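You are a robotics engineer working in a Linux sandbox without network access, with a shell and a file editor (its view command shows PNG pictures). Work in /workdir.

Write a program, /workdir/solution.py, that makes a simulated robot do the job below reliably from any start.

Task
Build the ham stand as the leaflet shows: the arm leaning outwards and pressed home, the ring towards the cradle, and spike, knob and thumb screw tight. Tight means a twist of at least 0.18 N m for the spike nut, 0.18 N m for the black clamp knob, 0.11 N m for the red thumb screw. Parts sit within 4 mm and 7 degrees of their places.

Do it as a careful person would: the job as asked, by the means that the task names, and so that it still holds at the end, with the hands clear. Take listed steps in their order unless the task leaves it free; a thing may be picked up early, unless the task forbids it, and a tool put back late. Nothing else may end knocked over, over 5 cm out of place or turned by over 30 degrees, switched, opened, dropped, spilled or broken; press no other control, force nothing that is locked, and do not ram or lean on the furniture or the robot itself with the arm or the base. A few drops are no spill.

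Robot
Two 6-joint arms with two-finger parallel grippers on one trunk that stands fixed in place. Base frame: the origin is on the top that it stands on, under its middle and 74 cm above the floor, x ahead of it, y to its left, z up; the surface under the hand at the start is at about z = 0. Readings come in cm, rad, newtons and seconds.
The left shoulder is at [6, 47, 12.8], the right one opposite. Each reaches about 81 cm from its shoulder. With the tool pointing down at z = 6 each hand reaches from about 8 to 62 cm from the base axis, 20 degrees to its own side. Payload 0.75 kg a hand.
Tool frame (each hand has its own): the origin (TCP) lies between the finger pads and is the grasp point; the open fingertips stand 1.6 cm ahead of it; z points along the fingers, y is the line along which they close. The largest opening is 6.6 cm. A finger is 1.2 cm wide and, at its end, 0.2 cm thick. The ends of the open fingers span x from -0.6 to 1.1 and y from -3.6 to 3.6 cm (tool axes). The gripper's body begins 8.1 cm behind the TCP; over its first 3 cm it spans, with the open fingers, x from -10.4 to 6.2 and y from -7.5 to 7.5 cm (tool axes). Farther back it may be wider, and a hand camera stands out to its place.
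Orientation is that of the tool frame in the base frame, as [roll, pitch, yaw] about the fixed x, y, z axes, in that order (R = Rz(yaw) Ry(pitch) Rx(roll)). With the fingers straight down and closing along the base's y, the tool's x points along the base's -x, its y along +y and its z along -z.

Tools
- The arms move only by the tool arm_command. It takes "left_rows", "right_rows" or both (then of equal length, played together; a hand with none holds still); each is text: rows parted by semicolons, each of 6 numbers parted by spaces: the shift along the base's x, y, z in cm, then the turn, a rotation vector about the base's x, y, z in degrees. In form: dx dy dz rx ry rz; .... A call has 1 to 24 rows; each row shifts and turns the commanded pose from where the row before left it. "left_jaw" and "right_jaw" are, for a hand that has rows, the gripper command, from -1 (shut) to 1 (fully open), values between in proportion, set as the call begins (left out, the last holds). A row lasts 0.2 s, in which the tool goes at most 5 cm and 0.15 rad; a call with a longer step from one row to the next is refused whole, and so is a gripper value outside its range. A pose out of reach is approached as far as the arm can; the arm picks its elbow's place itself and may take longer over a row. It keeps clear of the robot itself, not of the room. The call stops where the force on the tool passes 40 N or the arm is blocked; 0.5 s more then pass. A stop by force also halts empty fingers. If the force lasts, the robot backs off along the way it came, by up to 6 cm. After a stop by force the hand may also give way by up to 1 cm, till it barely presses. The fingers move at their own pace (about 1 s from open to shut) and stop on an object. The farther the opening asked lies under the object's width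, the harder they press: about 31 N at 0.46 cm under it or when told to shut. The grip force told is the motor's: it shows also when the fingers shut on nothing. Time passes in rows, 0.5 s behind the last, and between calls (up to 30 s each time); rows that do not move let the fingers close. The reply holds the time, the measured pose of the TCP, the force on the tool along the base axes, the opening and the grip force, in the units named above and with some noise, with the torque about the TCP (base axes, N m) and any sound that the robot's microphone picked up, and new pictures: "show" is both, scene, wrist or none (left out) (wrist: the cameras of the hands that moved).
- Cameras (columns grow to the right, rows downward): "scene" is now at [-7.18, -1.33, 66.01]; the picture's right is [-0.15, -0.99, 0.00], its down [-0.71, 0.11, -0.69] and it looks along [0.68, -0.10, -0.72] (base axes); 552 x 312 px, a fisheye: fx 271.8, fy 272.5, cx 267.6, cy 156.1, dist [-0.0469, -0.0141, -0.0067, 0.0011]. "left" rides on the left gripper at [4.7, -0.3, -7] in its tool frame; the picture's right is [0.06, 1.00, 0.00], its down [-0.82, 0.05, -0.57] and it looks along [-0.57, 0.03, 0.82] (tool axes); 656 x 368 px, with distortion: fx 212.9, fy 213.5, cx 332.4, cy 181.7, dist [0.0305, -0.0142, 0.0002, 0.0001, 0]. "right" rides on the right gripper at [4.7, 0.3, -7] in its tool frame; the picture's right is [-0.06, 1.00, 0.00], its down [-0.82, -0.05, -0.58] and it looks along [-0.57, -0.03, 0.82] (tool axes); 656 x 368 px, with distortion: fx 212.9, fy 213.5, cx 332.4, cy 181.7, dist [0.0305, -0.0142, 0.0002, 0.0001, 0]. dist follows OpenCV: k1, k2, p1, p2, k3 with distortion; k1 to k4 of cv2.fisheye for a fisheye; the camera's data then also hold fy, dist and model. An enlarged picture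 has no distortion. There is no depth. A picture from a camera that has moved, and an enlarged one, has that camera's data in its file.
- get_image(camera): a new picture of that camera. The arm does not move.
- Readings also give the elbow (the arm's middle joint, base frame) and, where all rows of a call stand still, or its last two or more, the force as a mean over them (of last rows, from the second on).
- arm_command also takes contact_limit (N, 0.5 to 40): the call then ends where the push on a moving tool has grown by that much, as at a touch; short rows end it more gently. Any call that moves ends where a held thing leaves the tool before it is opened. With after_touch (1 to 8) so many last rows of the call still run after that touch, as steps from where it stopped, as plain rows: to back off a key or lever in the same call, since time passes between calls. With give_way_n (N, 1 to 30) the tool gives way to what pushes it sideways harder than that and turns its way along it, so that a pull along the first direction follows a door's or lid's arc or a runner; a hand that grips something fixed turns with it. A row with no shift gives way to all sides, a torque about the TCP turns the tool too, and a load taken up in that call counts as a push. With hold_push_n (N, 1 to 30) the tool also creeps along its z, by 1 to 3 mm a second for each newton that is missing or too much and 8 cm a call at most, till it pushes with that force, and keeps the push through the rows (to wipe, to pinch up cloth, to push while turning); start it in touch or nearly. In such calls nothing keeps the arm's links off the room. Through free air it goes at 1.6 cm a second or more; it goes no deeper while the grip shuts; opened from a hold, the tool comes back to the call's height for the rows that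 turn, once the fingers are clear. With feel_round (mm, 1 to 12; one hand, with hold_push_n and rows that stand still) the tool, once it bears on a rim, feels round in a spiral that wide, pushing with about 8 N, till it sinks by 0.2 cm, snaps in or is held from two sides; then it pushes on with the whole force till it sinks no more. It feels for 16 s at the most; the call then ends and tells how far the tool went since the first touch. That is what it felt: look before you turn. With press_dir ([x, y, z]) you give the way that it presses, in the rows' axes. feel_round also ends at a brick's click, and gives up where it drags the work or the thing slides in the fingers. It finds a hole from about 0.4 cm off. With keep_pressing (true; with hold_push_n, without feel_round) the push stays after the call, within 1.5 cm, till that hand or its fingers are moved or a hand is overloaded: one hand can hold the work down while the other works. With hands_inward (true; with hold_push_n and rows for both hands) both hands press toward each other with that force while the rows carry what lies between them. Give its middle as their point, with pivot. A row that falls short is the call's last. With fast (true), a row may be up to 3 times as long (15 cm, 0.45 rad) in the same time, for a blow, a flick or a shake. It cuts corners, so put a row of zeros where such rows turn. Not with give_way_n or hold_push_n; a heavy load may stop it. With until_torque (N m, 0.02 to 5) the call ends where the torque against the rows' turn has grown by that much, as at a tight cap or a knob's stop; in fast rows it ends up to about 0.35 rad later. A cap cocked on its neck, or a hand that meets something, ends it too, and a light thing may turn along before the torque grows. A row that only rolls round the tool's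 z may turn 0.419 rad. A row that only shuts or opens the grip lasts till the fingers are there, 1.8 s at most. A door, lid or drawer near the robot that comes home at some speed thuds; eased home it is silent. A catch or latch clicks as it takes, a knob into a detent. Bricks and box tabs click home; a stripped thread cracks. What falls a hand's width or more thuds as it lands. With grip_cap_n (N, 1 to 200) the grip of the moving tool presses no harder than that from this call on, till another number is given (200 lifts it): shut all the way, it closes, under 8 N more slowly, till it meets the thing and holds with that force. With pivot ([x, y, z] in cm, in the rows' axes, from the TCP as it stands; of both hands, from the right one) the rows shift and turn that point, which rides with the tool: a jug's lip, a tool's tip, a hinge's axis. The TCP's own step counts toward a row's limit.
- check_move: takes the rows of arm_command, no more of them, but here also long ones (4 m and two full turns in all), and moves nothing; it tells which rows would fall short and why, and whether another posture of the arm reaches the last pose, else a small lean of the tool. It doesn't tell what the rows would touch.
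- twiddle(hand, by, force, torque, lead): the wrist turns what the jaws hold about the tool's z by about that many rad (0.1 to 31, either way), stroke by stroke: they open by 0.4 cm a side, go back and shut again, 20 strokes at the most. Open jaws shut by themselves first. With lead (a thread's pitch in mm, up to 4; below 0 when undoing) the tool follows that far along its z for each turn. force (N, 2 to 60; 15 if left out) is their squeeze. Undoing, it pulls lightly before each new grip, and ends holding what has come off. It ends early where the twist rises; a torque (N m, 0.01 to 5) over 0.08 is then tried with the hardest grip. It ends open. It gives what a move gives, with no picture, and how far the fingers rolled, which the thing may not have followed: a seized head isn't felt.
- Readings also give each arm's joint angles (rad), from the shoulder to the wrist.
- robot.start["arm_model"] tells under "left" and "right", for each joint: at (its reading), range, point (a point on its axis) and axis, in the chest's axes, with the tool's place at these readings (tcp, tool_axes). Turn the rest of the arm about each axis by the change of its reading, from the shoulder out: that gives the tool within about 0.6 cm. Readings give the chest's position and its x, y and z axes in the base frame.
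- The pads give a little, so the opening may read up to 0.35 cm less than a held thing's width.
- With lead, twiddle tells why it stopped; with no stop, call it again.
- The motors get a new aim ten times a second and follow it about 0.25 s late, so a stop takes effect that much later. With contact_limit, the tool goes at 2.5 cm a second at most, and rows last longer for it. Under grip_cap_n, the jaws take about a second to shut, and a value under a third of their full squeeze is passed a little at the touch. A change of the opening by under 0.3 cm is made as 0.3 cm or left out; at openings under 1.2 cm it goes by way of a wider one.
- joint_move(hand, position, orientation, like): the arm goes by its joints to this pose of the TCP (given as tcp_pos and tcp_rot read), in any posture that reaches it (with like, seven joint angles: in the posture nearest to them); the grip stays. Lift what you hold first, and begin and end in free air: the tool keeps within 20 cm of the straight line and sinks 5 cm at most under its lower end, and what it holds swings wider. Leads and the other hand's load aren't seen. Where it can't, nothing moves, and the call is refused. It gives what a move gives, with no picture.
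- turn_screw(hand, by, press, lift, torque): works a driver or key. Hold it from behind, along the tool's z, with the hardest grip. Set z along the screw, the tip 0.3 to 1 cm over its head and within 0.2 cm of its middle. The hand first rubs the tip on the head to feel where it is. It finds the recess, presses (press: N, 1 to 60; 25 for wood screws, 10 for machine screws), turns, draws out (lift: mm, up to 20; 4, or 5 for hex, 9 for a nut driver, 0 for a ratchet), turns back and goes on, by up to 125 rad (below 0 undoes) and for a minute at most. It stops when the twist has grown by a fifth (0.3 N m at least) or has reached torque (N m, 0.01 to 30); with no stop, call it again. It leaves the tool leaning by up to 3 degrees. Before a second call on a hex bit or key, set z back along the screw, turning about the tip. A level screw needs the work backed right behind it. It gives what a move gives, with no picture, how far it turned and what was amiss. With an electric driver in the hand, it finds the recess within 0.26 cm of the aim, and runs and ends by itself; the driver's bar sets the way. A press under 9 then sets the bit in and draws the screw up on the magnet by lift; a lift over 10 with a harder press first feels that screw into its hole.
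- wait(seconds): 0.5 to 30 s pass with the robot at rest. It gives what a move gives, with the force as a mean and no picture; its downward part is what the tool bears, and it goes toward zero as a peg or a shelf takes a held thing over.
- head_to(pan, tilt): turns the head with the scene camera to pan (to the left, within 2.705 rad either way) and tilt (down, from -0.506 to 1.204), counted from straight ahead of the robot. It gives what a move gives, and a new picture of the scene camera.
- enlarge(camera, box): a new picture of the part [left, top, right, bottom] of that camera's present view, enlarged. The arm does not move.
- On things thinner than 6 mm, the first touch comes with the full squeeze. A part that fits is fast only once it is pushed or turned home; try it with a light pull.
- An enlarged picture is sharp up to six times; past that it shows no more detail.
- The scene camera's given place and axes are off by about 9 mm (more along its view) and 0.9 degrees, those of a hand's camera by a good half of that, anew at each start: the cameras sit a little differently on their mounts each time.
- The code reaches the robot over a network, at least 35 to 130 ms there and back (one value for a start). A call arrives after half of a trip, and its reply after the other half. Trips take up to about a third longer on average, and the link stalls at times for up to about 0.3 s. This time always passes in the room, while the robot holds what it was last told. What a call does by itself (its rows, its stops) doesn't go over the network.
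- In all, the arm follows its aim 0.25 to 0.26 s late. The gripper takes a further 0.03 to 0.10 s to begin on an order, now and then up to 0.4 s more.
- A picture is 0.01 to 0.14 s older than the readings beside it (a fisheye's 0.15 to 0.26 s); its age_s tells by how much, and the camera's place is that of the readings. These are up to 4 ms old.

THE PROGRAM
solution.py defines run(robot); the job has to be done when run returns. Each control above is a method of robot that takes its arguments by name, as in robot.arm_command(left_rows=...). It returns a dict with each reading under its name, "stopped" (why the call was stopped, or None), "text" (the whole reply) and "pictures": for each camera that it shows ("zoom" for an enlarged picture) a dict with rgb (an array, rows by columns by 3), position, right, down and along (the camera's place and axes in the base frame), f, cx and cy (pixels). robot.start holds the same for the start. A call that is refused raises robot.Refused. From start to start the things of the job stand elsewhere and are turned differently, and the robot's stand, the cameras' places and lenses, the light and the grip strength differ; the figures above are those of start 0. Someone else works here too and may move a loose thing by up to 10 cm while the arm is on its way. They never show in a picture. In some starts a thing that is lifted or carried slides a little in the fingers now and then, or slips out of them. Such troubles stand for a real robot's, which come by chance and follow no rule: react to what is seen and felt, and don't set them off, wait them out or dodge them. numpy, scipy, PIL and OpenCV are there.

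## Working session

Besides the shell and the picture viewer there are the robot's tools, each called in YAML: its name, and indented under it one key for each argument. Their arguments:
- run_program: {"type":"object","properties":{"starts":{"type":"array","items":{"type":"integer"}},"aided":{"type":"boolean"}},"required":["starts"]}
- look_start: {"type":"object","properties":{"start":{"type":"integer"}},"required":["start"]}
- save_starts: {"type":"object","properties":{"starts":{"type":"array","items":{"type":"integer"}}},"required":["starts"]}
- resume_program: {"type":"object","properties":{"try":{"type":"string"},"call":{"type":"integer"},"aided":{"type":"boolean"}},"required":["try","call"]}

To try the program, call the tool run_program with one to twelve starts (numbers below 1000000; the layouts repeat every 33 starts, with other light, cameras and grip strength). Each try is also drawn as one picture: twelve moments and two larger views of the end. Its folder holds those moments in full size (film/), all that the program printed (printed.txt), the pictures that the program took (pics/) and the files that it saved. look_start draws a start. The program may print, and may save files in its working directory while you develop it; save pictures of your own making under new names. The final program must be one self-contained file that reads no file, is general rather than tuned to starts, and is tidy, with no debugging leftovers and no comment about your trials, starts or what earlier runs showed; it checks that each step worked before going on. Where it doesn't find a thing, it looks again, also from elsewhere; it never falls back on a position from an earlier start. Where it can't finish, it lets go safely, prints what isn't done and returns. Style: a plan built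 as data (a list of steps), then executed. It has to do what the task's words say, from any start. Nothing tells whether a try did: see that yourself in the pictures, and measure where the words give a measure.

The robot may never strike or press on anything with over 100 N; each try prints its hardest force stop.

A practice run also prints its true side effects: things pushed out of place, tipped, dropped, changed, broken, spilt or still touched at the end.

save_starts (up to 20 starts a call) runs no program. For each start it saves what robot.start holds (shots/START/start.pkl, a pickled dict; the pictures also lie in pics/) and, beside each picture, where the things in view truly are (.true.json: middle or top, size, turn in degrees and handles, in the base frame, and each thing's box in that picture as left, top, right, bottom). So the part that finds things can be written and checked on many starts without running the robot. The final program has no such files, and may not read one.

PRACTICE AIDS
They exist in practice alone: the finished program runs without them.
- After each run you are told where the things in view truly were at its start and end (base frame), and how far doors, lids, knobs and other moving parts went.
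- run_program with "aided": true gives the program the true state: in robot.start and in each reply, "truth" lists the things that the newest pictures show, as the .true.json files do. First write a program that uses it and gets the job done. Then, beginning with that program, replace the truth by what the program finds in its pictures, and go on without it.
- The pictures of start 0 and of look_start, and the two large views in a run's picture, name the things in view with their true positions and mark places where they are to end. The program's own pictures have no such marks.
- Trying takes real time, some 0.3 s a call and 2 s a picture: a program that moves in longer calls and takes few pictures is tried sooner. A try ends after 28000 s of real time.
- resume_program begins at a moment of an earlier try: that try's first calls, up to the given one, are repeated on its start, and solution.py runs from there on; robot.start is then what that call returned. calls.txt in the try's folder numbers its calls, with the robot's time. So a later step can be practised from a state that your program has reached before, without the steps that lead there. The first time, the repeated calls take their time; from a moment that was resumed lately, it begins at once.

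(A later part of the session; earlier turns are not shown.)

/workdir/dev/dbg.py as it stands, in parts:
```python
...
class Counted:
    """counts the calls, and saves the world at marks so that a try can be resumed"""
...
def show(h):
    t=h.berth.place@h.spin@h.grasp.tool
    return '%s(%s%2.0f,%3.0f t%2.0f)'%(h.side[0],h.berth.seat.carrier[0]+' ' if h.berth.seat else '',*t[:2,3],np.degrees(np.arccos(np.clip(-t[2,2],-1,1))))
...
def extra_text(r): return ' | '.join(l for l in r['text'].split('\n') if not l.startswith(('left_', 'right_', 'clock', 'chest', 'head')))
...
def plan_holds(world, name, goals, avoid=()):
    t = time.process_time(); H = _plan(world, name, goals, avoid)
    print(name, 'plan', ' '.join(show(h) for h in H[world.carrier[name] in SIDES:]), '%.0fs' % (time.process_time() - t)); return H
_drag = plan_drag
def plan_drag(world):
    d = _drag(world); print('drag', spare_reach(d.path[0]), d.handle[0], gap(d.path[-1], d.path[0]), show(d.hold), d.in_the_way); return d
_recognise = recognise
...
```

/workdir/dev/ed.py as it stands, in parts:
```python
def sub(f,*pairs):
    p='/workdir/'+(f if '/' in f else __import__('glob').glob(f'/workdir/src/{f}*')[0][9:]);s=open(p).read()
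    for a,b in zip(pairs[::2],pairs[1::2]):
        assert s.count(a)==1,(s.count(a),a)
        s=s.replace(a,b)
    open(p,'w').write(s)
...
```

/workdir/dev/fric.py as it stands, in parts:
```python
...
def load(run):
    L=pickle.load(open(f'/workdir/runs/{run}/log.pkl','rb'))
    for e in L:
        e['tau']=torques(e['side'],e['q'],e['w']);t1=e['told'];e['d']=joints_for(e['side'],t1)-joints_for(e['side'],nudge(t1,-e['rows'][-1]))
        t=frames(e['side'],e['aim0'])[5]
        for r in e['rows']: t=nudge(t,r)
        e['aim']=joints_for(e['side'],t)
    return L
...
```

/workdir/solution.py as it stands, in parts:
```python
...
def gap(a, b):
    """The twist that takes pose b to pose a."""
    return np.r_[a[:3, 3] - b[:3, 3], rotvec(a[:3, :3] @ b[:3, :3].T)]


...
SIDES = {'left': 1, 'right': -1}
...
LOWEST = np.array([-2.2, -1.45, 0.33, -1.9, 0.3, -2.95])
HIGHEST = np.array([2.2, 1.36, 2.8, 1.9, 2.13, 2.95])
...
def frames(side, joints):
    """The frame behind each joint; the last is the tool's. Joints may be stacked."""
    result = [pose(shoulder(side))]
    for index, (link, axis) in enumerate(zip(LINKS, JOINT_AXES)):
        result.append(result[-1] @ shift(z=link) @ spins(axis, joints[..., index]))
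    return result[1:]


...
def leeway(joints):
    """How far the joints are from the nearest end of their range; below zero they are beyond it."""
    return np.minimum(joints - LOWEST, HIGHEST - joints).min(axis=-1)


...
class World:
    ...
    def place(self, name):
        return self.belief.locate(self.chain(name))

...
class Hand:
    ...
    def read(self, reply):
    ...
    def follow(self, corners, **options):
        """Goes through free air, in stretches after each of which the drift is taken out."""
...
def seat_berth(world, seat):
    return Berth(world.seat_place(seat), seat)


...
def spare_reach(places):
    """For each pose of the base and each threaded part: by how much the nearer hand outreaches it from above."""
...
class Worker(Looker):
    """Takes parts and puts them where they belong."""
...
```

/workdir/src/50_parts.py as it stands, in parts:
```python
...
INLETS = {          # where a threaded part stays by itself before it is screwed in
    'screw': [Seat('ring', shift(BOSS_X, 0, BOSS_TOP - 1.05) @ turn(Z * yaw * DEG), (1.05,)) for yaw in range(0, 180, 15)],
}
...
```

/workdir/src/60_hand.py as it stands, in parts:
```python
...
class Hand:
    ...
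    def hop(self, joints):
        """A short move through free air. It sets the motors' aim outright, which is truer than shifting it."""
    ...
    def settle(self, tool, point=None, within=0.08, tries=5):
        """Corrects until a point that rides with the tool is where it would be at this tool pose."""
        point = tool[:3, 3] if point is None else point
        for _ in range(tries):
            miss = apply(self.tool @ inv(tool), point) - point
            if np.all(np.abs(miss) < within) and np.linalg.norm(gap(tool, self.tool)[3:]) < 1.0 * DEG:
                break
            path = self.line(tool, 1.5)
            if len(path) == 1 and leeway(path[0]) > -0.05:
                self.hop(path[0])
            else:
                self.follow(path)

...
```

```bash
cd /workdir && cat src/80_looker.py src/75_planner.py
```

```text
# ---------------------------------------------------------------- looking about

def facing(yaw, tilt=0.0):
    """The tool's axes with the fingers down, the camera on the side of yaw, and tilted towards it."""
    return rot(Z * yaw) @ rot(X * np.pi) @ rot(Y * tilt)


def nearer(point):
    return min(SIDES, key=lambda side: np.linalg.norm(shoulder(side) - point))


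class Looker:
    """Keeps the world up to date by the cameras of the head and the hands."""

    def __init__(self, robot):
        self.world, self.hands, self.parked = World(), {}, set()
        self.belief = self.world.belief
        for side in SIDES:
            self.hands[side] = Hand(robot, self.world, side, self.hands)
        self.eyes = Eyes(robot, self.world, self.hands)
        self.refuted = []       # things with places where they seemed to be, but were not
        self.least = 1.18       # the score at which a sighting is believed

    def park(self, keep=None):
        for side, hand in self.hands.items():
            if side != keep and side not in self.parked:
                hand.travel(pose((24, 50 * SIDES[side], 32), facing(np.pi)), margin=3)
                self.parked.add(side)

    def use(self, side):
        """The hand of this side, with the other one out of its way."""
        self.park(keep=side)
        self.parked.discard(side)
        return self.hands[side]

    def look_at(self, hand, name, border=1.0):
        """Makes sure of a thing. True if it has not moved."""
        view = self.eyes.shoot(hand.side, apply(self.world.place(name), KINDS[name].cloud), border)
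        verdict = self.eyes.observe(view, name, wary=True)
        if verdict == 'gone':
            raise Lost(name)
        return verdict != 'moved'

    def look_from(self, side, target, distance, scatter):
        """Brings a hand's camera this far from a point, from a direction chosen by chance. False if it cannot."""
        space = self.hands[side].space()
        for attempt in range(600):
            lean = np.r_[self.world.random.normal(0, scatter + attempt / 1500, 2), 0]
            axes = rot(lean) @ facing(self.world.random.uniform(0, 2 * np.pi), 0.3)
            tool = pose(target - axes @ (LENS[:3, 3] + distance * unit(Z - 0.45 * X)), axes)
            joints = joints_for(side, tool)
            if leeway(joints) > 0.1 and space.room(joints) > 2.9:
                self.use(side).travel(tool, None if self.world.held_by(side) else WIDEST, margin=3)
                return True
        return False

    def scan_from_head(self):
        self.park()
        tiles = [np.array(list(product((x, x + 42), (y, y + 50), (0,)))) for x in (-8, 30) for y in (-73, -25, 23)]
        chart = Chart([self.eyes.shoot('scene')] + [self.eyes.shoot('scene', tile, 0) for tile in tiles], (-18, -90), (86, 82))
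        if self.world.table is None:
            self.world.stand_at(chart.table_top())
        return recognise(self.world, self.eyes, chart, self.least, self.refuted)

    def scan_from_hand(self, point, half, distance):
        """Searches a square of the table with the nearer hand's camera."""
        world, target = self.world, np.r_[point[:2], 0]
        side = nearer(target)
        if self.look_from(side, target, distance, 0.1):
            view = self.eyes.shoot(side, np.array(oblong(2 * half, 2 * half, 0, *target[:2])), 0)
            for name, carrier in world.carrier.items():
                if carrier is None and np.abs(world.middle(name) - target).max() < half:
                    self.eyes.observe(view, name, wary=True)
            chart = Chart([self.eyes.aimed(view)], target[:2] - half, target[:2] + half, 200 // half)
            recognise(world, self.eyes, chart, self.least, self.refuted)

    def find(self, name):
        """Looks for a thing where it was last seen, then from the head, then all over the table from the hands."""
        last, hints = self.world.last_seen.pop(name, None), []
        if last is not None:
            self.scan_from_hand(last, 14, 27)
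            self.refuted.append((name, last))
        if name not in self.world.carrier:
            hints = [(hint.place[:3, 3], 12, 22) for hint in self.scan_from_head() if hint.name == name]
        for square in hints[:3] + [(point, 22, 32) for point in product((32, 8, 54), (-16, 16, -48, 48))]:
            if name not in self.world.carrier:
                self.scan_from_hand(*square)
        if name not in self.world.carrier:
            self.refuted.clear()
            self.least = max(0.95, self.least - 0.12)
            raise Trouble(f'the {name} is nowhere to be seen')

    def confirm(self, name, cameras):
        """Looks at a thing and all that bears it, with one camera after the other till it is seen. True if it is."""
        world = self.world
        for camera in cameras:
            if camera == 'scene':
                self.park()
            elif not self.look_from(camera, world.middle(name), 22, 0.4):
                continue
            for link in world.chain(name):
                view = self.eyes.shoot(camera, apply(world.place(link), KINDS[link].hull), 3)
                if self.eyes.observe(view, link, wary=True) in SEEN and link == name:
                    return True
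        return False

    def survey(self):
        for side in SIDES:
            self.eyes.observe_fingers(self.eyes.wide[side])
        self.eyes.turn_head(0.0, 1.05)
        self.scan_from_head()

    def calibrate(self, side):
        """Learns the arm's errors from how the base and the fingers look in several postures."""
        if 'base' not in self.world.carrier:
            self.find('base')
        good = 0
        for _ in range(8):
            target = apply(self.world.place('base'), [self.world.random.uniform(-12, 12), 0, PLATE_TOP])
            if self.look_from(side, target, self.world.random.uniform(22, 28), 0.35):
                view = self.eyes.shoot(side)
                good += self.eyes.observe(view, 'base', wary=good > 1) in SEEN
                if good < 3:
                    self.eyes.observe_fingers(view)
                if good == 4:
                    return
        raise Lost('base')

    def find_all(self):
        for name in KINDS:
            if name not in self.world.carrier and name != 'leaflet':
                self.find(name)


# ---------------------------------------------------------------- planning where to hold a part and where to put it

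STAND_OFF = 4.0     # how far the hand is drawn back to look at what it takes or has left


@dataclass
class Berth:
    """A pose in which a part stays when the hand lets go: on the table or in a seat."""
    place: np.ndarray
    seat: Seat = None
    cost: float = 0.0
    lean: float = 0.0       # how far the hand leans to one finger's side

    @property
    def rise(self):
        return self.seat.gates[0] + 0.8 if self.seat else 1.5


@dataclass
class Hold:
    """A hand's grasp on a part at a berth. The spin is a turn after which the part looks the same."""
    side: str
    grasp: Grasp
    spin: np.ndarray
    berth: Berth

    def tool(self, place):
        """The tool's pose when the part has this one."""
        return place @ self.spin @ self.grasp.tool @ askew(self.berth.lean)


def askew(lean):
    return shift(z=0.6) @ turn(X * lean) @ shift(z=-0.6)


def actual_grasp(world, name):
    side, in_hand = world.carrier[name], world.belief.poses[name]
    square = angle_between(in_hand[:3, 2], -Z) < 10 * DEG and np.linalg.norm(inv(in_hand)[:2, 3]) < 0.6
    return Grasp(inv(in_hand), world.openings[side], 0.0, square)


def room_on_table(world, boxes, points):
    """How far points are from the boxes, and from the strip along the table's edge."""
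    return np.minimum(distances(boxes, points).min(axis=0), world.inland(points) - 5)


def free_spots(world, name, avoid=(), radius=None):
    """Well spread places on the table with room for a part, or for a disc of this radius."""
    spots = np.array(list(product(np.arange(6, 52, 2.0), np.arange(-56, 57, 2.0), [1.0])))
    room = room_on_table(world, world.obstacles(ignore=[name]) + list(avoid), spots) - (radius or KINDS[name].shape.radius)
    costs = 0.5 * np.maximum(5 - room, 0) + 0.03 * np.linalg.norm(spots - world.place(name)[:3, 3], axis=1)
    costs[room < 1.5] = np.inf
    chosen = []
    while np.isfinite(costs.min()) and len(chosen) < 48:
        chosen.append(spots[costs.argmin(), :2])
        costs[np.linalg.norm(spots - spots[costs.argmin()], axis=1) < 7] = np.inf
    return chosen


def table_berths(world, name, ups, avoid=()):
    kind, boxes, berths = KINDS[name], world.obstacles(ignore=[name]) + list(avoid), []
    for spot, up in product(free_spots(world, name, avoid, min(kind.shape.radius, 4.0)), ups):
        for yaw in kind.yaws(up, np.pi / 6):
            place = kind.rest(up, spot, yaw)
            room = room_on_table(world, boxes, apply(place, kind.hull)).min()
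            cost = 0.5 * max(5 - room, 0) + 0.03 * np.linalg.norm(spot - world.place(name)[:2, 3])
            berths += [Berth(place, None, cost + 3 * (kind.round and abs(up[2]) < 0.9))] * int(room > 1.5)
    return berths


def seat_berth(world, seat, cost=0.0):
    return Berth(world.seat_place(seat), seat, cost)


class Regrasps:
    """Finds the easiest way, by one grasp or several, from where a part is to one of the goals."""

    def __init__(self, world, name, starts, goals, stops=(), grasps=None, ignore=()):
        """Without starts, the part starts in the hand that holds it."""
        self.kind, self.holder = KINDS[name], None if starts else world.carrier[name]
        self.berths, self.starts = (starts or [None]) + goals + list(stops), len(starts) or 1
        self.goals = slice(self.starts, self.starts + len(goals))
        self.grasps = (grasps or self.kind.grasps) + ([] if starts else [actual_grasp(world, name)])
        self.tools = self.kind.spins[None] @ np.array([grasp.tool for grasp in self.grasps])[:, None]
        self.boxes, self.over_table = world.obstacles(ignore=[name, *ignore]), {}
        self.extra = np.tile([8 + grasp.cost for grasp in self.grasps], 2)
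        self.extra += world.random.uniform(0, 5 * world.wary, len(self.extra))
        self.costs = np.array([self.ease(berth) for berth in self.berths], np.float32)
        if self.holder:
            self.costs[0, list(SIDES).index(self.holder), -1] = 0

    def ease(self, berth):
        """For each hand, grasp and spin: how awkward the arm's posture is at this berth."""
        costs = np.full((2, *self.tools.shape[:2]), np.inf)
        if berth is None:
            return costs
        level, tools = (*berth.place[2].round(3), berth.lean), self.tools @ askew(berth.lean) if berth.lean else self.tools
        if level not in self.over_table:
            heights = berth.place[2] @ tools
            corners = np.array([np.pad(hand_corners(grasp.opening), ((0, 0), (0, 1)), constant_values=1)
                                for grasp in self.grasps])
            lowest = heights @ corners.transpose(0, 2, 1) - 0.4 * (corners[:, None, :, 2] < -5)
            lowest[-1] += 0.35 * bool(self.holder)
            self.over_table[level] = (lowest.min(axis=2) > 0.02) & (heights[..., 2] < -0.3)
        usable = self.over_table[level]
        if berth.seat and berth.seat.torque:
            usable = usable & np.array([grasp.square for grasp in self.grasps])[:, None]
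        tools = berth.place @ tools[usable]
        tilt = np.arccos(np.clip(-tools[:, 2, 2], -1, 1))
        for index, side in enumerate(SIDES):
            if np.linalg.norm(berth.place[:3, 3] - shoulder(side)) < 88:
                joints = joints_for(side, np.array([tools, shift(z=berth.rise) @ tools, tools @ shift(z=-STAND_OFF)]))
                spare = (leeway(joints) + [[0], [0], [0.08]]).min(axis=0)
                cost = 12 * np.maximum(0.3 - spare, 0) + 2 * tilt ** 2 + 0.1 * joints[0, :, 5] ** 2 + joints[0, :, 3] ** 2
                costs[index][usable] = np.where(spare > 0.02, cost, np.inf)
        return costs

    def crowding(self, hold):
        """The added cost of things near the hand, and over it."""
        tool = hold.tool(hold.berth.place)
        back = tool @ shift(z=-STAND_OFF)
        joints = joints_for(hold.side, np.array([tool, back, shift(z=hold.berth.rise) @ tool, shift(z=8) @ back]))
        space, room = Space(hold.side, self.boxes, hold.grasp.opening), 3.0
        for posture in joints[:3]:
            room = min(room, space.room(posture))
            if room < -0.05:
                return np.inf
        return 4 * max(0.0, 1.2 - room) + 10 * max(0.0, 0.3 - room) + 2 * np.clip(1.2 - space.room(joints[3]), 0, 3)

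    def cheapest(self, best):
        """The cost of the cheapest way, and its holds as (berth, hand and grasp)."""
        stay = np.array([berth.cost if berth else 0 for berth in self.berths])
        starting = np.arange(len(best)) < self.starts
        reached, rounds, found = np.where(starting, stay, np.inf), [], (np.inf, None)
        for _ in range(4):
            picks = reached[:, None] + best
            puts = picks.min(axis=0) + self.extra + best
            rounds.append((picks.argmin(axis=0), puts.argmin(axis=1)))
            reached = np.where(starting, np.inf, puts.min(axis=1) + stay)
            berth = self.starts + reached[self.goals].argmin()
            if reached[berth] < found[0]:
                found = (reached[berth], [])
                for sources, grasps in rounds[::-1]:
                    found[1][:0] = [(sources[grasps[berth]], grasps[berth]), (berth, grasps[berth])]
                    berth = sources[grasps[berth]]
            reached[self.goals] = np.inf
            if reached.min() + 8 >= found[0]:
                break
        return found

    def solve(self):
        """The cost and the holds. What stands near a hold is only looked at once the hold seems worth having."""
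        costs = self.costs.reshape(len(self.berths), -1, self.kind.turns)
        best, checked = costs.min(axis=2), np.zeros(costs.shape, bool)
        checked[0] = self.holder is not None
        while True:
            total, way = self.cheapest(best)
            if way is None:
                return np.inf, []
            holds, sure = [], True
            for berth, option in way:
                side, grasp = list(SIDES)[option // len(self.grasps)], self.grasps[option % len(self.grasps)]
                while True:
                    spin = costs[berth, option].argmin()
                    hold = Hold(side, grasp, self.kind.spins[spin], self.berths[berth])
                    if checked[berth, option, spin] or np.isinf(costs[berth, option, spin]):
                        break
                    costs[berth, option, spin] += self.crowding(hold)
                    checked[berth, option, spin] = True
                sure &= costs[berth, option, spin] < best[berth, option] + 0.2
                best[berth, option] = costs[berth, option, spin]
                holds.append(hold)
            if sure:
                return total, holds


def plan_holds(world, name, goals, avoid=()):
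    """The holds that bring a part to one of the goals: where it is taken, where it is put, and so on."""
    kind, carrier, place = KINDS[name], world.carrier[name], world.place(name)
    starts = [] if carrier in SIDES else [Berth(place, world.seats.get(name))]
    if carrier is None:
        starts += [Berth(place, None, 2 + 0.3 * abs(lean), lean * DEG) for lean in kind.leans]
    lodgings = [seat_berth(world, seat) for seat in LODGINGS.get(name, []) if seat.carrier in world.carrier]
    as_it_lies = kind.settled(place)[2, :3]
    likely = [up for up in kind.rests if max(up @ as_it_lies, up @ Z, up @ kind.rests[0]) > 0.99]
    cost, holds = Regrasps(world, name, starts, goals).solve() if goals else (np.inf, [])
    for ups, enough in ((likely, 19), (kind.rests, np.inf)):
        if goals and cost >= enough:
            cost, holds = Regrasps(world, name, starts, goals, table_berths(world, name, ups, avoid) + lodgings).solve()
    if not holds:
        raise Trouble(f'no hand can bring the {name} to its place', name)
    return holds


# ---------------------------------------------------------------- planning how to draw the base within reach

GYRATION = 20.0     # how far from its middle the base's friction acts


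def seat_on_base(name):
    return np.eye(4) if name == 'base' else seat_on_base(SEATS[name].carrier) @ SEATS[name].place


def spare_reach(places):
    """For each pose of the base and each threaded part: by how much the nearer hand outreaches it from above."""
    wrists = np.array([(seat_on_base(name) @ shift(z=seat.gates[0] + STAND_OFF + WRIST + TIP + 1.6))[:, 3]
                       for name, seat in SEATS.items() if seat.torque])
    wrists = (places @ wrists.T).swapaxes(-1, -2)[..., :3]
    reach = np.min([np.linalg.norm(wrists - shoulder(side), axis=-1) for side in SIDES], axis=0)
    return np.minimum(UPPER_ARM + FOREARM - 0.5 - reach, np.linalg.norm(wrists[..., :2], axis=-1) - 13)


def dragged(place, handle, way):
    """The poses through which the base slides when a point of it is drawn along the way."""
    path = [place]
    for _ in range(8):
        lever = np.cross(Z, path[-1][:3, :3] @ handle) / GYRATION
        pull = np.linalg.solve(np.eye(3) + np.outer(lever, lever), way / 8)
        path.append(nudge(path[-1], np.r_[pull, Z * (lever @ pull) / GYRATION]))


def pan_lag(side, point, way):
    """How far the base's friction holds the arm's soft first joint back."""
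    return 0.002 * np.cross(point - shoulder(side), unit(way))[2]


@dataclass
class Drag:
    hold: Hold
    handle: np.ndarray
    path: np.ndarray
    in_the_way: list


def plan_drag(world):
    """The drag that brings the threads best within reach for the least upset, or None if none is worth it."""
    def awkwardness(place):
        return np.sum(np.maximum(3.5 - spare_reach(place), 0) ** 1.5)

    start, options = world.place('base'), []
    for x, way in product((STUD_X, SOCKET_X), product(range(-20, 21, 2), range(-24, 25, 2), [0])):
        path = dragged(start, x * X, np.array(way, float))
        options.append((awkwardness(path[-1]) + 0.15 * np.linalg.norm(way), x * X, np.array(way, float), path))
    rim = block(38, 15, 0.5, PLATE_TOP).cloud(1.5)
    fixed = ROBOT_BOXES + world.walls + [part for name in ('holder', 'leaflet') for part in world.boxes(name)]
    loose = [name for name in SEATS if world.carrier.get(name, '') is None]
    best = (awkwardness(start) - 1, None)
    for cost, handle, way, path in sorted(options, key=lambda option: option[0]):
        if cost >= best[0]:
            break
        swept = [apply(place, rim) for place in path[::2]]

        def crowds(boxes, margin):
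            gaps = np.array([distances(boxes, points).min(axis=1) for points in swept])
            return np.any(gaps < np.minimum(gaps[0] - 0.2, margin + 0.1 * np.linalg.norm(way)))

        if crowds(fixed, 1.5) or world.inland(swept[-1]).min() < 2:
            continue
        in_the_way = [name for name in loose if crowds(world.boxes(name), 2.5)]
        grasps = [grasp for grasp in KINDS['base'].grasps if abs(grasp.tool[0, 3] - handle[0]) < 2
                  and abs((start @ grasp.tool)[:3, 1] @ unit(way)) > 0.7]
        cost += 2.5 * len(in_the_way)
        if cost < best[0] and grasps:
            regrasps = Regrasps(world, 'base', [Berth(start)], [Berth(path[-1])], [], grasps, in_the_way)
            for index, side in enumerate(SIDES):
                lag = abs(pan_lag(side, apply(start, handle), way)) * np.linalg.norm(apply(start, handle) - shoulder(side))
                regrasps.costs[0, index] += 8 * max(0.0, lag - 2.5) ** 2
            ease, holds = regrasps.solve()
            if holds and cost + 0.3 * (ease - 8) < best[0]:
                best = (cost + 0.3 * (ease - 8), Drag(holds[0], handle, path, in_the_way))
    return best[1]
```

```bash
cd /workdir; cat dev/ed.py dev/p.sh dev/plantest.py dev/x7.py; python -c "
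import pickle
s=pickle.load(open('shots/0/start.pkl','rb'))
print(s['arm_model']['left'])"
```

```text
Run 025: start 8 complete (1694 s real). Backups of src in backups/NNN.
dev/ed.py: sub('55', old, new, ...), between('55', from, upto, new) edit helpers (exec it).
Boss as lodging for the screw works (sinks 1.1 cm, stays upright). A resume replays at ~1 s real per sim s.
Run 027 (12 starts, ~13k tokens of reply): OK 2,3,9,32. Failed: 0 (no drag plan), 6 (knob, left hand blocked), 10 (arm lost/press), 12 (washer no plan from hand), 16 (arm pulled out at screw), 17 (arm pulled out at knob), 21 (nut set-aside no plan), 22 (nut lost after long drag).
Context 7: wrench reading does NOT give the aim. Dead band same in all starts. Gravity sag (aim = q + sag) fitted: dev/sag2.py. Stretched arm (elbow<0.5) = poor control, joints_to diverges out of reach.
Drag needs ~25-33 N reading; waist saturates at lever > 55 cm; lifting the gripped end helps. False nut sightings score 1.0-1.15, true >= 1.22. travel() must not shut fingers at its start.
joint_move for short free moves: absolute aim, sd 0.6 mm lateral / 1.3 mm z (rows: twice that), 0.8 s. Pan joint is very soft (2-3 N/cm at 55 cm): with a 12 N grip the hand ROLLS OFF the nut when it gets tight
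(027 starts 3, 9 declared tight with opening 0 -> not verified). Lifting by hold_push does not help the drag; keep grip and pull on after a 40 N stop. Run folders keep only a limited number/size of saved files.
def sub(f,*pairs):
    p='/workdir/'+(f if '/' in f else __import__('glob').glob(f'/workdir/src/{f}*')[0][9:]);s=open(p).read()
    for a,b in zip(pairs[::2],pairs[1::2]):
        assert s.count(a)==1,(s.count(a),a)
        s=s.replace(a,b)
    open(p,'w').write(s)
def between(f,a,b,new):
    """replaces from marker a up to (not including) marker b"""
    p='/workdir/'+(f if '/' in f else __import__('glob').glob(f'/workdir/src/{f}*')[0][9:]);s=open(p).read()
    assert s.count(a)==1,(s.count(a),a);i=s.index(a);j=s.index(b,i+1) if b else len(s)
    open(p,'w').write(s[:i]+new+s[j:])
#!/bin/bash
# p.sh RUN from to : printed lines between these call numbers (by marks)
awk -v a=$2 -v b=$3 '/^== mark/{n=$3+0} n>=a && n<b' /workdir/runs/$1/printed.txt | grep -v '^\.\.\.' | sed 's/stopped in row//; s/; the commanded pose.*//; s/  */ /g; s/\[ /[/g; s/== mark/=/' | cut -c1-${4:-120}
exec(open('/workdir/dev/tools.py').read())
def world_of(s):
    w=World();T=truth(s);T.setdefault('leaflet',dict(centre=[66,-20,0],yaw=-90,tilt=0));h=T['holder']['centre']
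    w.stand_at(box(85,135,-1,0,frame=shift(h[0]-7,h[1]+30.5)))
    for n,t in T.items():
        k=KINDS[n];up=Z if t['tilt']<45 else leaning(103) if n=='screw' else Y
        w.lay(n,k.rest(up,np.array(t['centre'][:2])-(n=='leaflet')*np.array([2,0]),t['yaw']*DEG+(n=='leaflet')*np.pi/2),.3,2*DEG)
    return w
def show(h):
    t=h.berth.place@h.spin@h.grasp.tool
    return '%s(%s%.0f,%.0f t%.0f)'%(h.side[0],h.berth.seat.carrier[0]+' ' if h.berth.seat else '',*t[:2,3],np.degrees(np.arccos(np.clip(-t[2,2],-1,1))))
def draw_base(w,s):
    for k in range(4):
        sp=spare_reach(w.place('base'))
        if sp.min()>0.5: print(s,'ok',sp.round(1),flush=True);return
        t0=time.time()
        try: d=plan_drag(w)
        except Trouble as e: print(s,sp.round(1),'FAIL');return
        print(s,sp.round(1),'drag',d.handle[0],(apply(d.path[-1],d.handle)-apply(d.path[0],d.handle))[:2].round(),'%.0f'%(gap(d.path[-1],d.path[0])[5]/DEG),show(d.hold),d.in_the_way,'%.0fs'%(time.time()-t0),end=' ')
        for n in d.in_the_way:
            avoid=[box(42,19,0,3,frame=p) for p in d.path]
            H=plan_holds(w,n,table_berths(w,n,[w.place(n)[2,:3]],avoid),avoid);w.lay(n,H[-1].berth.place,.3,.03);print(n,len(H),end=' ')
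        w.lay('base',d.path[-1],.3,.03)
def assemble(w,s):
    out=[];t0=time.time()
    for n,seat in SEATS.items():
        try:
            H=plan_holds(w,n,[seat_berth(w,seat)]);r='%s:%d'%(n[:2],len(H)//2) if not V else n+' '+' '.join(show(h) for h in H)+'\n'
        except Trouble as e: r=n+':FAIL'
        out.append(r);w.seat(n,seat)
    print(s,*out,'%.0fs'%(time.time()-t0),flush=True)
if __name__=='__main__':
    V='v' in sys.argv[1]
    for s in map(int,sys.argv[2:]):
        w=world_of(s);draw_base(w,s)
        if 'a' in sys.argv[1]: assemble(w,s)

def run(robot):
    s = int(os.getcwd().split('start')[-1])
    w = Worker(Counted(robot)); r = w.hands['left'].robot
    for step in PLAN[:4]: carry_out(w, step, (Trouble,))
    drag = plan_drag(w.world)
    for name in drag.in_the_way: w.set_aside(name, [box(44, 21, 0, 3, frame=place) for place in drag.path])
    def state(h, t):
        p = h.reply; print(t, 'clock', p['clock'], 'at', h.told[:3, 3], 'F', p[h.side + '_force'], 'op', h.opening, extra_text(p)[:200])
    if s == 3:
        h = w.use('left'); T = pose((38, 4, 14), facing(np.pi)); h.travel(T); q0 = h.joints
        def jm(q):
            P = frames('left', q - sag('left', q))[5]; t = h.reply['clock']
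            p = r.joint_move(hand='left', position=list(P[:3, 3]), orientation=list(Rotation.from_matrix(P[:3, :3]).as_euler('xyz')), like=list(h.reply['left_joint angles']))
            for k in w.hands.values(): k.read(p)
            return p['clock'] - t
        rng = np.random.default_rng(1); P0 = frames('left', q0)[5]
        for mode in ('jm', 'rows'):
            E = []
            for i in range(16):
                G = nudge(P0, np.r_[rng.normal(0, .25, 3), 0, 0, 0]); g = joints_for('left', G)
                if mode == 'jm':
                    dt = jm(g + dead_band('left', g) * np.clip((g - h.joints) * LEVERS / .01, -1, 1)); h.aim = g + dead_band('left', g) * np.sign(g - q0); h.goal = q0 = h.joints
                else:
                    h.follow([g]); dt = 0
                E.append(np.r_[gap(h.told, G) * [10, 10, 10, 57, 57, 57], (h.joints - g) * 1000, dt])
            print(mode); print(np.array(E).round(1)); print(np.mean(E, 0), np.std(E, 0), sep='\n')
    drag = plan_drag(w.world); hand = w.shut_on('base', drag.hold); state(hand, 'gripped')
    try:
        hand.send(np.zeros((6, 6)), hold_push_n=9, press_dir=[0, 0, 1]); state(hand, 'lifted')
        way = gap(drag.path[-1] @ shift(*drag.handle), drag.path[0] @ shift(*drag.handle))
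        for i in range(3):
            hand.send([way / 24] * 8, hold_push_n=9, press_dir=[0, 0, 1]); state(hand, 'dragged')
    except robot.Refused as e: print(e)
    hand.jaw(drag.hold.grasp.opening); state(hand, 'open'); dump(); print(' ' * 2500)
{'at': [0.88174, 0.15656, 0.0, 1.27461, 0.0, 1.72578, 0.87668], 'range': [[-3.05433, 3.05433], [-1.81514, 1.22173], [0.0, 0.0], [0.03491, 3.10669], [-3.05433, 3.05433], [-1.8326, 2.19911], [-3.05433, 3.05433]], 'point': [[6.0, 47.0, -4.8], [6.0, 47.0, 0.0], [6.0, 47.0, 0.0], [12.71, 38.85, 28.71], [25.31, 23.56, 31.49], [31.6, 15.92, 32.88], [31.5, 16.04, 22.4]], 'axis': [[0.0, 0.0, -1.0], [0.7719, 0.6357, 0.0], [0.0, 0.0, 0.0], [0.7719, 0.6357, 0.0], [-0.6296, 0.7644, -0.139], [0.7719, 0.6357, 0.0], [0.0098, -0.0119, 0.9999]], 'slides': [False, False, False, False, False, False, False], 'tcp': [31.41, 16.15, 12.91], 'tool_axes': [[-0.9999, 0.0044, 0.0091], [0.0045, 0.9999, 0.0119], [-0.009, 0.0119, -0.9999]]}
```

```bash
cd /workdir && mkdir -p backups/030 && cp src/*.py backups/030/ && cat > /tmp/e.py <<'EOF'
exec(open('/workdir/dev/ed.py').read())
sub('dev/dbg.py', "d = _drag(world); print('drag', spare_reach(d.path[0]), d.handle[0], gap(d.path[-1], d.path[0]), show(d.hold), d.in_the_way); return d",
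 "d = _drag(world); print('drag', spare_reach(world.place('base')), d and (d.handle[0], gap(d.path[-1], d.path[0]), show(d.hold), d.in_the_way)); return d")
sub('60', "leeway(path[0]) > -0.05", "leeway(path[0]) > -0.02")
sub('dev/plantest.py', """        try: d=plan_drag(w)
        except Trouble as e: print(s,sp.round(1),'FAIL');return
""", """        d=plan_drag(w)
        if not d: print(s,sp.round(1),'NODRAG');return
""", "if sp.min()>0.5", "if sp.min()>1.0", "H=plan_holds(w,n,[seat_berth(w,seat)])", "H=plan_holds(w,n,[seat_berth(w,seat)]+[seat_berth(w,x,2) for x in INLETS.get(n,[])])")
EOF
python /tmp/e.py; cat > dev/x8.py <<'EOF'

def run(robot):
    w = Worker(Counted(robot)); rng = np.random.default_rng(1)
    for side in SIDES:
        h = w.hands[side]; s = SIDES[side]
        for q in ([-.3*s, .2, 1.0, 0, 1.7, 2.965], [-.3*s, .2, 1.0, 0, 2.145, 2.0], [-.3*s, .5, .315, 0, 2.1, 0], [-.3*s, .2, 1.0, 1.5, .285, -2.0], [-.3*s, .2, 1.0, 0, 1.7, -2.965]):
            q = np.array(q); h.follow([q], fast=True)
            for i in range(3):
                g = np.clip(q + rng.normal(0, .008, 6), LOWEST - .02, HIGHEST + .02); t = h.reply['clock']
                try:
                    h.hop(g); print(side, g, ((h.joints - g) * 1000).round(1), (gap(h.told, frames(side, g)[5])[:3] * 10).round(1), '%.1f' % (h.reply['clock'] - t), extra_text(h.reply)[:100])
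                except robot.Refused as e: print(side, g, 'REFUSED', e)
EOF
cat src/*.py dev/dbg.py dev/x8.py > solution.py; echo "RESUME=''; UNTIL=None" >> solution.py; python -m py_compile solution.py
```

```text
(no output)
```

```bash
cd /workdir && cat src/65_eyes.py src/70_survey.py
```

```text
# ---------------------------------------------------------------- looking

SEEN = ('there', 'moved')


class Eyes:
    """Takes pictures and works what they show into the world."""

    def __init__(self, robot, world, hands):
        self.robot, self.world, self.hands = robot, world, hands
        self.wide = {camera: self.view(camera, picture) for camera, picture in robot.start['pictures'].items()}

    def view(self, camera, picture):
        view = View(picture)
        view.source = camera
        if camera == 'scene':
            middle = self.wide['scene'].told if 'scene' in getattr(self, 'wide', {}) else view.told
            view.mount = [middle, 'scene', inv(middle) @ view.told]
        else:
            view.mount = [LENS, camera + ' lens', inv(self.hands[camera].told @ LENS) @ view.told]
        return self.aimed(view)

    def chain(self, view):
        return self.world.chain(None if view.source == 'scene' else view.source) + view.mount

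    def aimed(self, view):
        view.camera = self.world.belief.locate(self.chain(view))
        return view

    def turn_head(self, pan, tilt):
        picture = self.robot.head_to(pan=pan, tilt=tilt)['pictures']['scene']
        del self.wide['scene']
        self.wide['scene'] = self.view('scene', picture)

    def shoot(self, camera, points=None, border=1.0):
        """A picture: the whole view, or the part round these points enlarged."""
        wide = self.aimed(self.wide[camera])
        if points is not None:
            pixels = wide.project(points)
            spare = border * wide.focal[0] / np.linalg.norm(points - wide.eye, axis=1)[:, None]
            corner = np.array([wide.width, wide.height])
            low = np.clip((pixels - spare).min(axis=0), 0, corner - 60)
            high = np.clip((pixels + spare).max(axis=0), low + 60, corner)
            if np.all(high - low < 0.9 * corner) or camera == 'scene':
                reply = self.robot.enlarge(camera=camera, box=[int(value) for value in (*low, *high)])
                return self.view(camera, reply['pictures']['zoom'])
        return self.view(camera, self.robot.get_image(camera=camera)['pictures'][camera])

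    def match(self, view, shape, chain, blockers, doubt=np.zeros((6, 6))):
        """The best fit of a shape near where its chain puts it, and what the filter needs to take it in."""
        self.aimed(view)
        prior, slopes, covariance = self.world.belief.relative(chain, self.chain(view))
        middle, axes = apply(prior, shape.centre), np.kron(np.eye(2), prior[:3, :3])
        distance = np.linalg.norm(middle - view.eye)
        sight = pose(rotation=swing(Z, middle - view.eye))
        covariance = covariance + axes @ doubt @ axes.T + spread(
            (0.012, 0.012, distance * (0.003 + 0.02 / shape.radius)), 0.03 / shape.radius, sight)
        across = np.linalg.eigvalsh(sight[:3, :2].T @ covariance[:3, :3] @ sight[:3, :2])[-1] ** 0.5
        twist = np.linalg.eigvalsh(covariance[3:, 3:])[-1] ** 0.5
        blur = np.hypot(across, twist * shape.radius / 2) / distance * view.focal[0]
        if len(view.outline(shape, prior, blockers, count=120)[0]) < 12:
            return None
        starts = [(prior, 2.5)] + [(prior, min(8, 1.5 * blur))] * int(blur > 2.5)
        if blur > 4:
            random = np.random.default_rng(0)
            guesses = [prior] + [nudge(prior, random.multivariate_normal(np.zeros(6), covariance))
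                                 for _ in range(int(min(24, blur)))]
            starts += [(start, 6) for start in seek(shape, guesses, view, 3 * across, blockers)]
        results = []
        for start, reach in starts:
            place, after, support = fit(shape, prior, covariance, [view], start, blockers, reach)
            change = gap(place, prior)
            surprise = np.sqrt(change @ np.linalg.solve(covariance, change))
            results.append(Match(support - 0.004 * surprise ** 2, support, surprise, (slopes, covariance, change, after)))
        return max(results, key=lambda result: result.score)

    def observe(self, view, name, wary=False):
        """Corrects the belief by a thing's outline; if wary, it also tries whether the thing has been moved.

        Returns how it found the thing: 'there', 'moved', 'gone' or 'hidden'."""
        world = self.world
        question = (view, KINDS[name].shape, world.chain(name), world.shapes(without=name))
        found, verdict = self.match(*question), 'there'
        if found is None:
            return 'hidden'
        if wary:
            other = self.match(*question, world.mishap(name))
            if other.sound and (other.score > found.score + 0.06 or not found.sound):
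                world.belief.loosen(name, world.mishap(name))
                found, verdict = other, 'moved'
        if not found.sound:
            return 'gone'
        world.belief.absorb(*found.update)
        return verdict

    def anchor(self, view, sighting):
        """Ties a thing that has just been found to the camera that saw it."""
        shape, chain = KINDS[sighting.name].shape, self.world.chain(sighting.name)
        prior, slopes, covariance = self.world.belief.relative(chain, self.chain(self.aimed(view)))
        place, after, _ = fit(shape, prior, covariance, [view], blockers=self.world.shapes(sighting.name), reach=4)
        self.world.belief.absorb(slopes, covariance, gap(place, prior), after)

    def observe_fingers(self, view):
        found = self.match(view, finger_edges(self.world.openings[view.source]), self.world.chain(view.source), ())
        if found is not None and found.support > 0.55:
            self.world.belief.absorb(*found.update)


@dataclass
class Match:
    score: float
    support: float
    surprise: float
    update: tuple

    @property
    def sound(self):
        return self.support > 0.45 and self.surprise < 6


# ---------------------------------------------------------------- finding things

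def soft(value, low, high):
    return np.clip((value - low) / (high - low), 0, 1).astype(np.float32)


def grown(mask, pixels):
    return cv2.dilate(mask, cv2.getStructuringElement(cv2.MORPH_ELLIPSE, (2 * pixels + 1,) * 2))


@dataclass
class Sighting:
    name: str
    place: np.ndarray
    score: float


class Chart(View):
    """Pictures taken from one point, redrawn as a single view straight down onto the table."""

    def __init__(self, views, low, high, scale=8):
        eye, self.scale = views[0].eye, scale       # pixels for each cm
        x, y = (np.arange(top, bottom, -1 / scale) for top, bottom in zip(high, low))
        ground = np.dstack([*np.meshgrid(x, y, indexing='ij'), np.zeros((len(x), len(y)))])
        rgb, self.seen = np.zeros(ground.shape, np.uint8), np.zeros(ground.shape[:2], bool)
        for view in views:
            pixels = view.project(ground)
            inside = view.inside(pixels, 1) & (unit(ground - eye) @ view.camera[:3, 2] > 0.47)
            rgb[inside] = view.sample(pixels, view.rgb)[inside]
            self.seen |= inside
        super().__init__(dict(rgb=rgb, f=eye[2] * self.scale, cx=(high[1] - eye[1]) * self.scale,
                              cy=(high[0] - eye[0]) * self.scale, position=eye, right=-Y, down=-X, along=-Z))
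        self.source, self.mount = views[0].source, views[0].mount + [inv(views[0].camera) @ self.camera]
        self.colours = self.sort_colours()

    def sort_colours(self):
        """For each colour, how much each pixel has it. All are judged against the table's green."""
        logs = np.log(cv2.GaussianBlur(self.rgb.astype(np.float32), (0, 0), 1.3) + 6)
        tone = np.dstack([logs[..., 0] - logs[..., 1], logs[..., 2] - logs[..., 1], logs.mean(axis=2)])
        lit = tone[self.seen & (tone[..., 2] > np.log(50))]
        green = -np.maximum(lit[:, 0] + lit[:, 1], 2 * lit[:, 0] + lit[:, 1] / 3)
        red, blue, light = (tone - np.median(lit[green > np.percentile(green, 96) - 0.1], axis=0)).transpose(2, 0, 1)
        other = np.max([soft(red + blue, 0.06, 0.2), soft(red, 0.15, 0.3), soft(light, -0.9, -1.3)], axis=0)
        bare = (1 - other) * self.seen
        around = cv2.blur(bare * light, (9 * self.scale,) * 2) / (cv2.blur(bare, (9 * self.scale,) * 2) + 0.02)
        other = np.maximum(other, 0.8 * soft(light - around, -0.3, -0.55))
        gold = soft(red, 0.2, 0.35) * soft(blue + 0.25 * red, -0.1, -0.3)
        scarlet = soft(red, 0.5, 0.8) * (1 - gold)
        grey = other * (1 - gold) * (1 - scarlet)
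        return {'any': other, 'gold': gold, 'red': scarlet, 'grey': grey, 'black': grey * soft(light, -0.7, -1.1)}

    def point(self, pixel, height=0.0):
        """Where the ray through a pixel has this height."""
        ray = self.camera[:3, :3] @ np.r_[(pixel - self.middle) / self.focal, 1]
        return self.eye + ray * (height - self.eye[2]) / ray[2]

    def table_top(self):
        """The top of the table, as a flat box."""
        bare = cv2.morphologyEx(np.uint8(self.seen & (self.colours['any'] < 0.3)), cv2.MORPH_OPEN, np.ones((15, 15)))
        outline = max(cv2.findContours(bare, cv2.RETR_EXTERNAL, cv2.CHAIN_APPROX_SIMPLE)[0], key=cv2.contourArea)
        corners = np.array([self.point(pixel) for pixel in cv2.boxPoints(cv2.minAreaRect(outline))])
        frame = pose(corners.mean(axis=0), rot(Z * wrap(heading(corners[1] - corners[0]), np.pi / 2)))
        return box(*np.ptp(apply(inv(frame), corners), axis=0)[:2], -1, 0, frame=frame)

    def spots(self, kind, free, count):
        """The pixels round which there is the most of a kind's colour."""
        width = kind.shape.radius * self.scale / 2
        small = cv2.resize(self.colours[kind.colour] * free, None, fx=0.25, fy=0.25, interpolation=cv2.INTER_AREA)
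        density = cv2.GaussianBlur(small, (0, 0), width / 4)
        rows, columns = np.nonzero((density == grown(density, int(width / 2))) & (density > 0.15))
        return [np.array([columns[index], rows[index]]) * 4 + 1.5 for index in np.argsort(-density[rows, columns])[:count]]

    def overlay(self, kind, guess, other, free):
        """Slides a pose to where its silhouette agrees best with what stands out from the table."""
        middle = apply(guess, kind.shape.centre)
        pixels, slack = self.project(apply(guess, kind.shape.points)), int(kind.shape.radius * self.scale * 0.6) + 4
        low, size = pixels.min(axis=0).astype(int) - self.scale, np.ptp(pixels, axis=0).astype(int) + 2 * self.scale + 1
        inside = self.silhouette(kind.shape.moved(guess), low, tuple(size[::-1])).astype(np.float32)
        rows, columns = (np.arange(low[axis] - slack, low[axis] + size[axis] + slack) for axis in (1, 0))
        common, covered, seen, around = (
            cv2.matchTemplate(image.take(rows, 0, mode='clip').take(columns, 1, mode='clip'), mask, cv2.TM_CCORR)
            for image, mask in ((other * self.colours[kind.colour], inside), (other, inside), (free, inside),
                                (other, grown(inside, self.scale - 1) - inside)))
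        agreement = (common + 2 * covered) / 3 / (np.maximum(seen, min(0.6 * inside.sum(), 140 * self.scale ** 2)) + around)
        row, column = np.unravel_index(agreement.argmax(), agreement.shape)
        moved = self.point(self.project(middle) + [column - slack, row - slack], middle[2])
        return agreement.max(), common[row, column] / max(seen[row, column], 1), pose(moved - middle) @ guess

    def sightings(self, name, free, blockers):
        """The likeliest places of a thing among the free pixels."""
        kind, result = KINDS[name], []
        other = self.colours['any'] * free
        for pixel in self.spots(kind, free, 3 if kind.shape.radius > 12 else 7):
            for up in kind.rests:
                height = apply(kind.rest(up), kind.shape.centre)[2]
                guesses = sorted((self.overlay(kind, kind.rest(up, self.point(pixel, height)[:2], yaw), other, free)
                                  for yaw in kind.yaws(up, np.pi / 12)), key=lambda guess: -guess[0])
                for agreement, colour, guess in guesses[:4]:
                    if agreement > max(0.38, guesses[0][0] - 0.15) and colour > 0.4:
                        place, _, support = fit(kind.shape, guess, spread((1, 1, 0.7), (0.03, 0.03, 0.2)), [self],
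                                                blockers=blockers, reach=self.scale / 2 + kind.shape.radius / 2)
                        middle = apply(place, kind.shape.centre)
                        place = kind.settled(pose(self.point(self.project(middle), height) - middle) @ place)
                        score = self.overlay(kind, place, other, free)[0] + support - 0.2 * (up is not kind.rests[0])
                        result.append(Sighting(name, place, score))
        return result


BY_SIZE = (('leaflet',), ('base',), ('holder', 'arm', 'dish', 'cradle', 'ring'), ('spacer', 'knob', 'washer', 'screw'),
           ('nut',))


def recognise(world, eyes, chart, least, refuted):
    """Lays the things that the world lacks into it, as far as the chart shows them with the least score.

    Returns the sightings that fell short of it."""
    hints = []
    for group in BY_SIZE:
        names = [name for name in group if name not in world.carrier]
        if not names:
            continue
        frame, half, _ = world.table
        top = block(*2 * half[:2] - (1.5 if 'leaflet' in names else 5), -0.1, 0).moved(frame @ shift(z=0.5))
        top = eyes.aimed(chart).silhouette(top) * chart.seen
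        blockers = world.shapes(without=None) + ROBOT_SHAPES
        hidden = grown(np.max([chart.silhouette(shape) for shape in blockers], axis=0), int(0.6 * chart.scale))
        free, taken = np.float32(top > hidden), np.zeros_like(top)
        found = [sighting for name in names for sighting in chart.sightings(name, free, blockers)]
        for sighting in sorted(found, key=lambda sighting: -sighting.score):
            mask = chart.silhouette(KINDS[sighting.name].shape.moved(sighting.place))
            doubted = any(name == sighting.name and np.linalg.norm(point - sighting.place[:3, 3]) < 4
                          for name, point in refuted)
            if sighting.name in world.carrier or sighting.score < 0.85 or (mask & taken).sum() > 0.3 * mask.sum():
                continue
            taken |= mask
            if sighting.score > least + 0.2 * doubted:
                world.lay(sighting.name, sighting.place, 2.0, 3 * DEG)
                eyes.anchor(chart, sighting)
            else:
                hints.append(sighting)
    return hints
```

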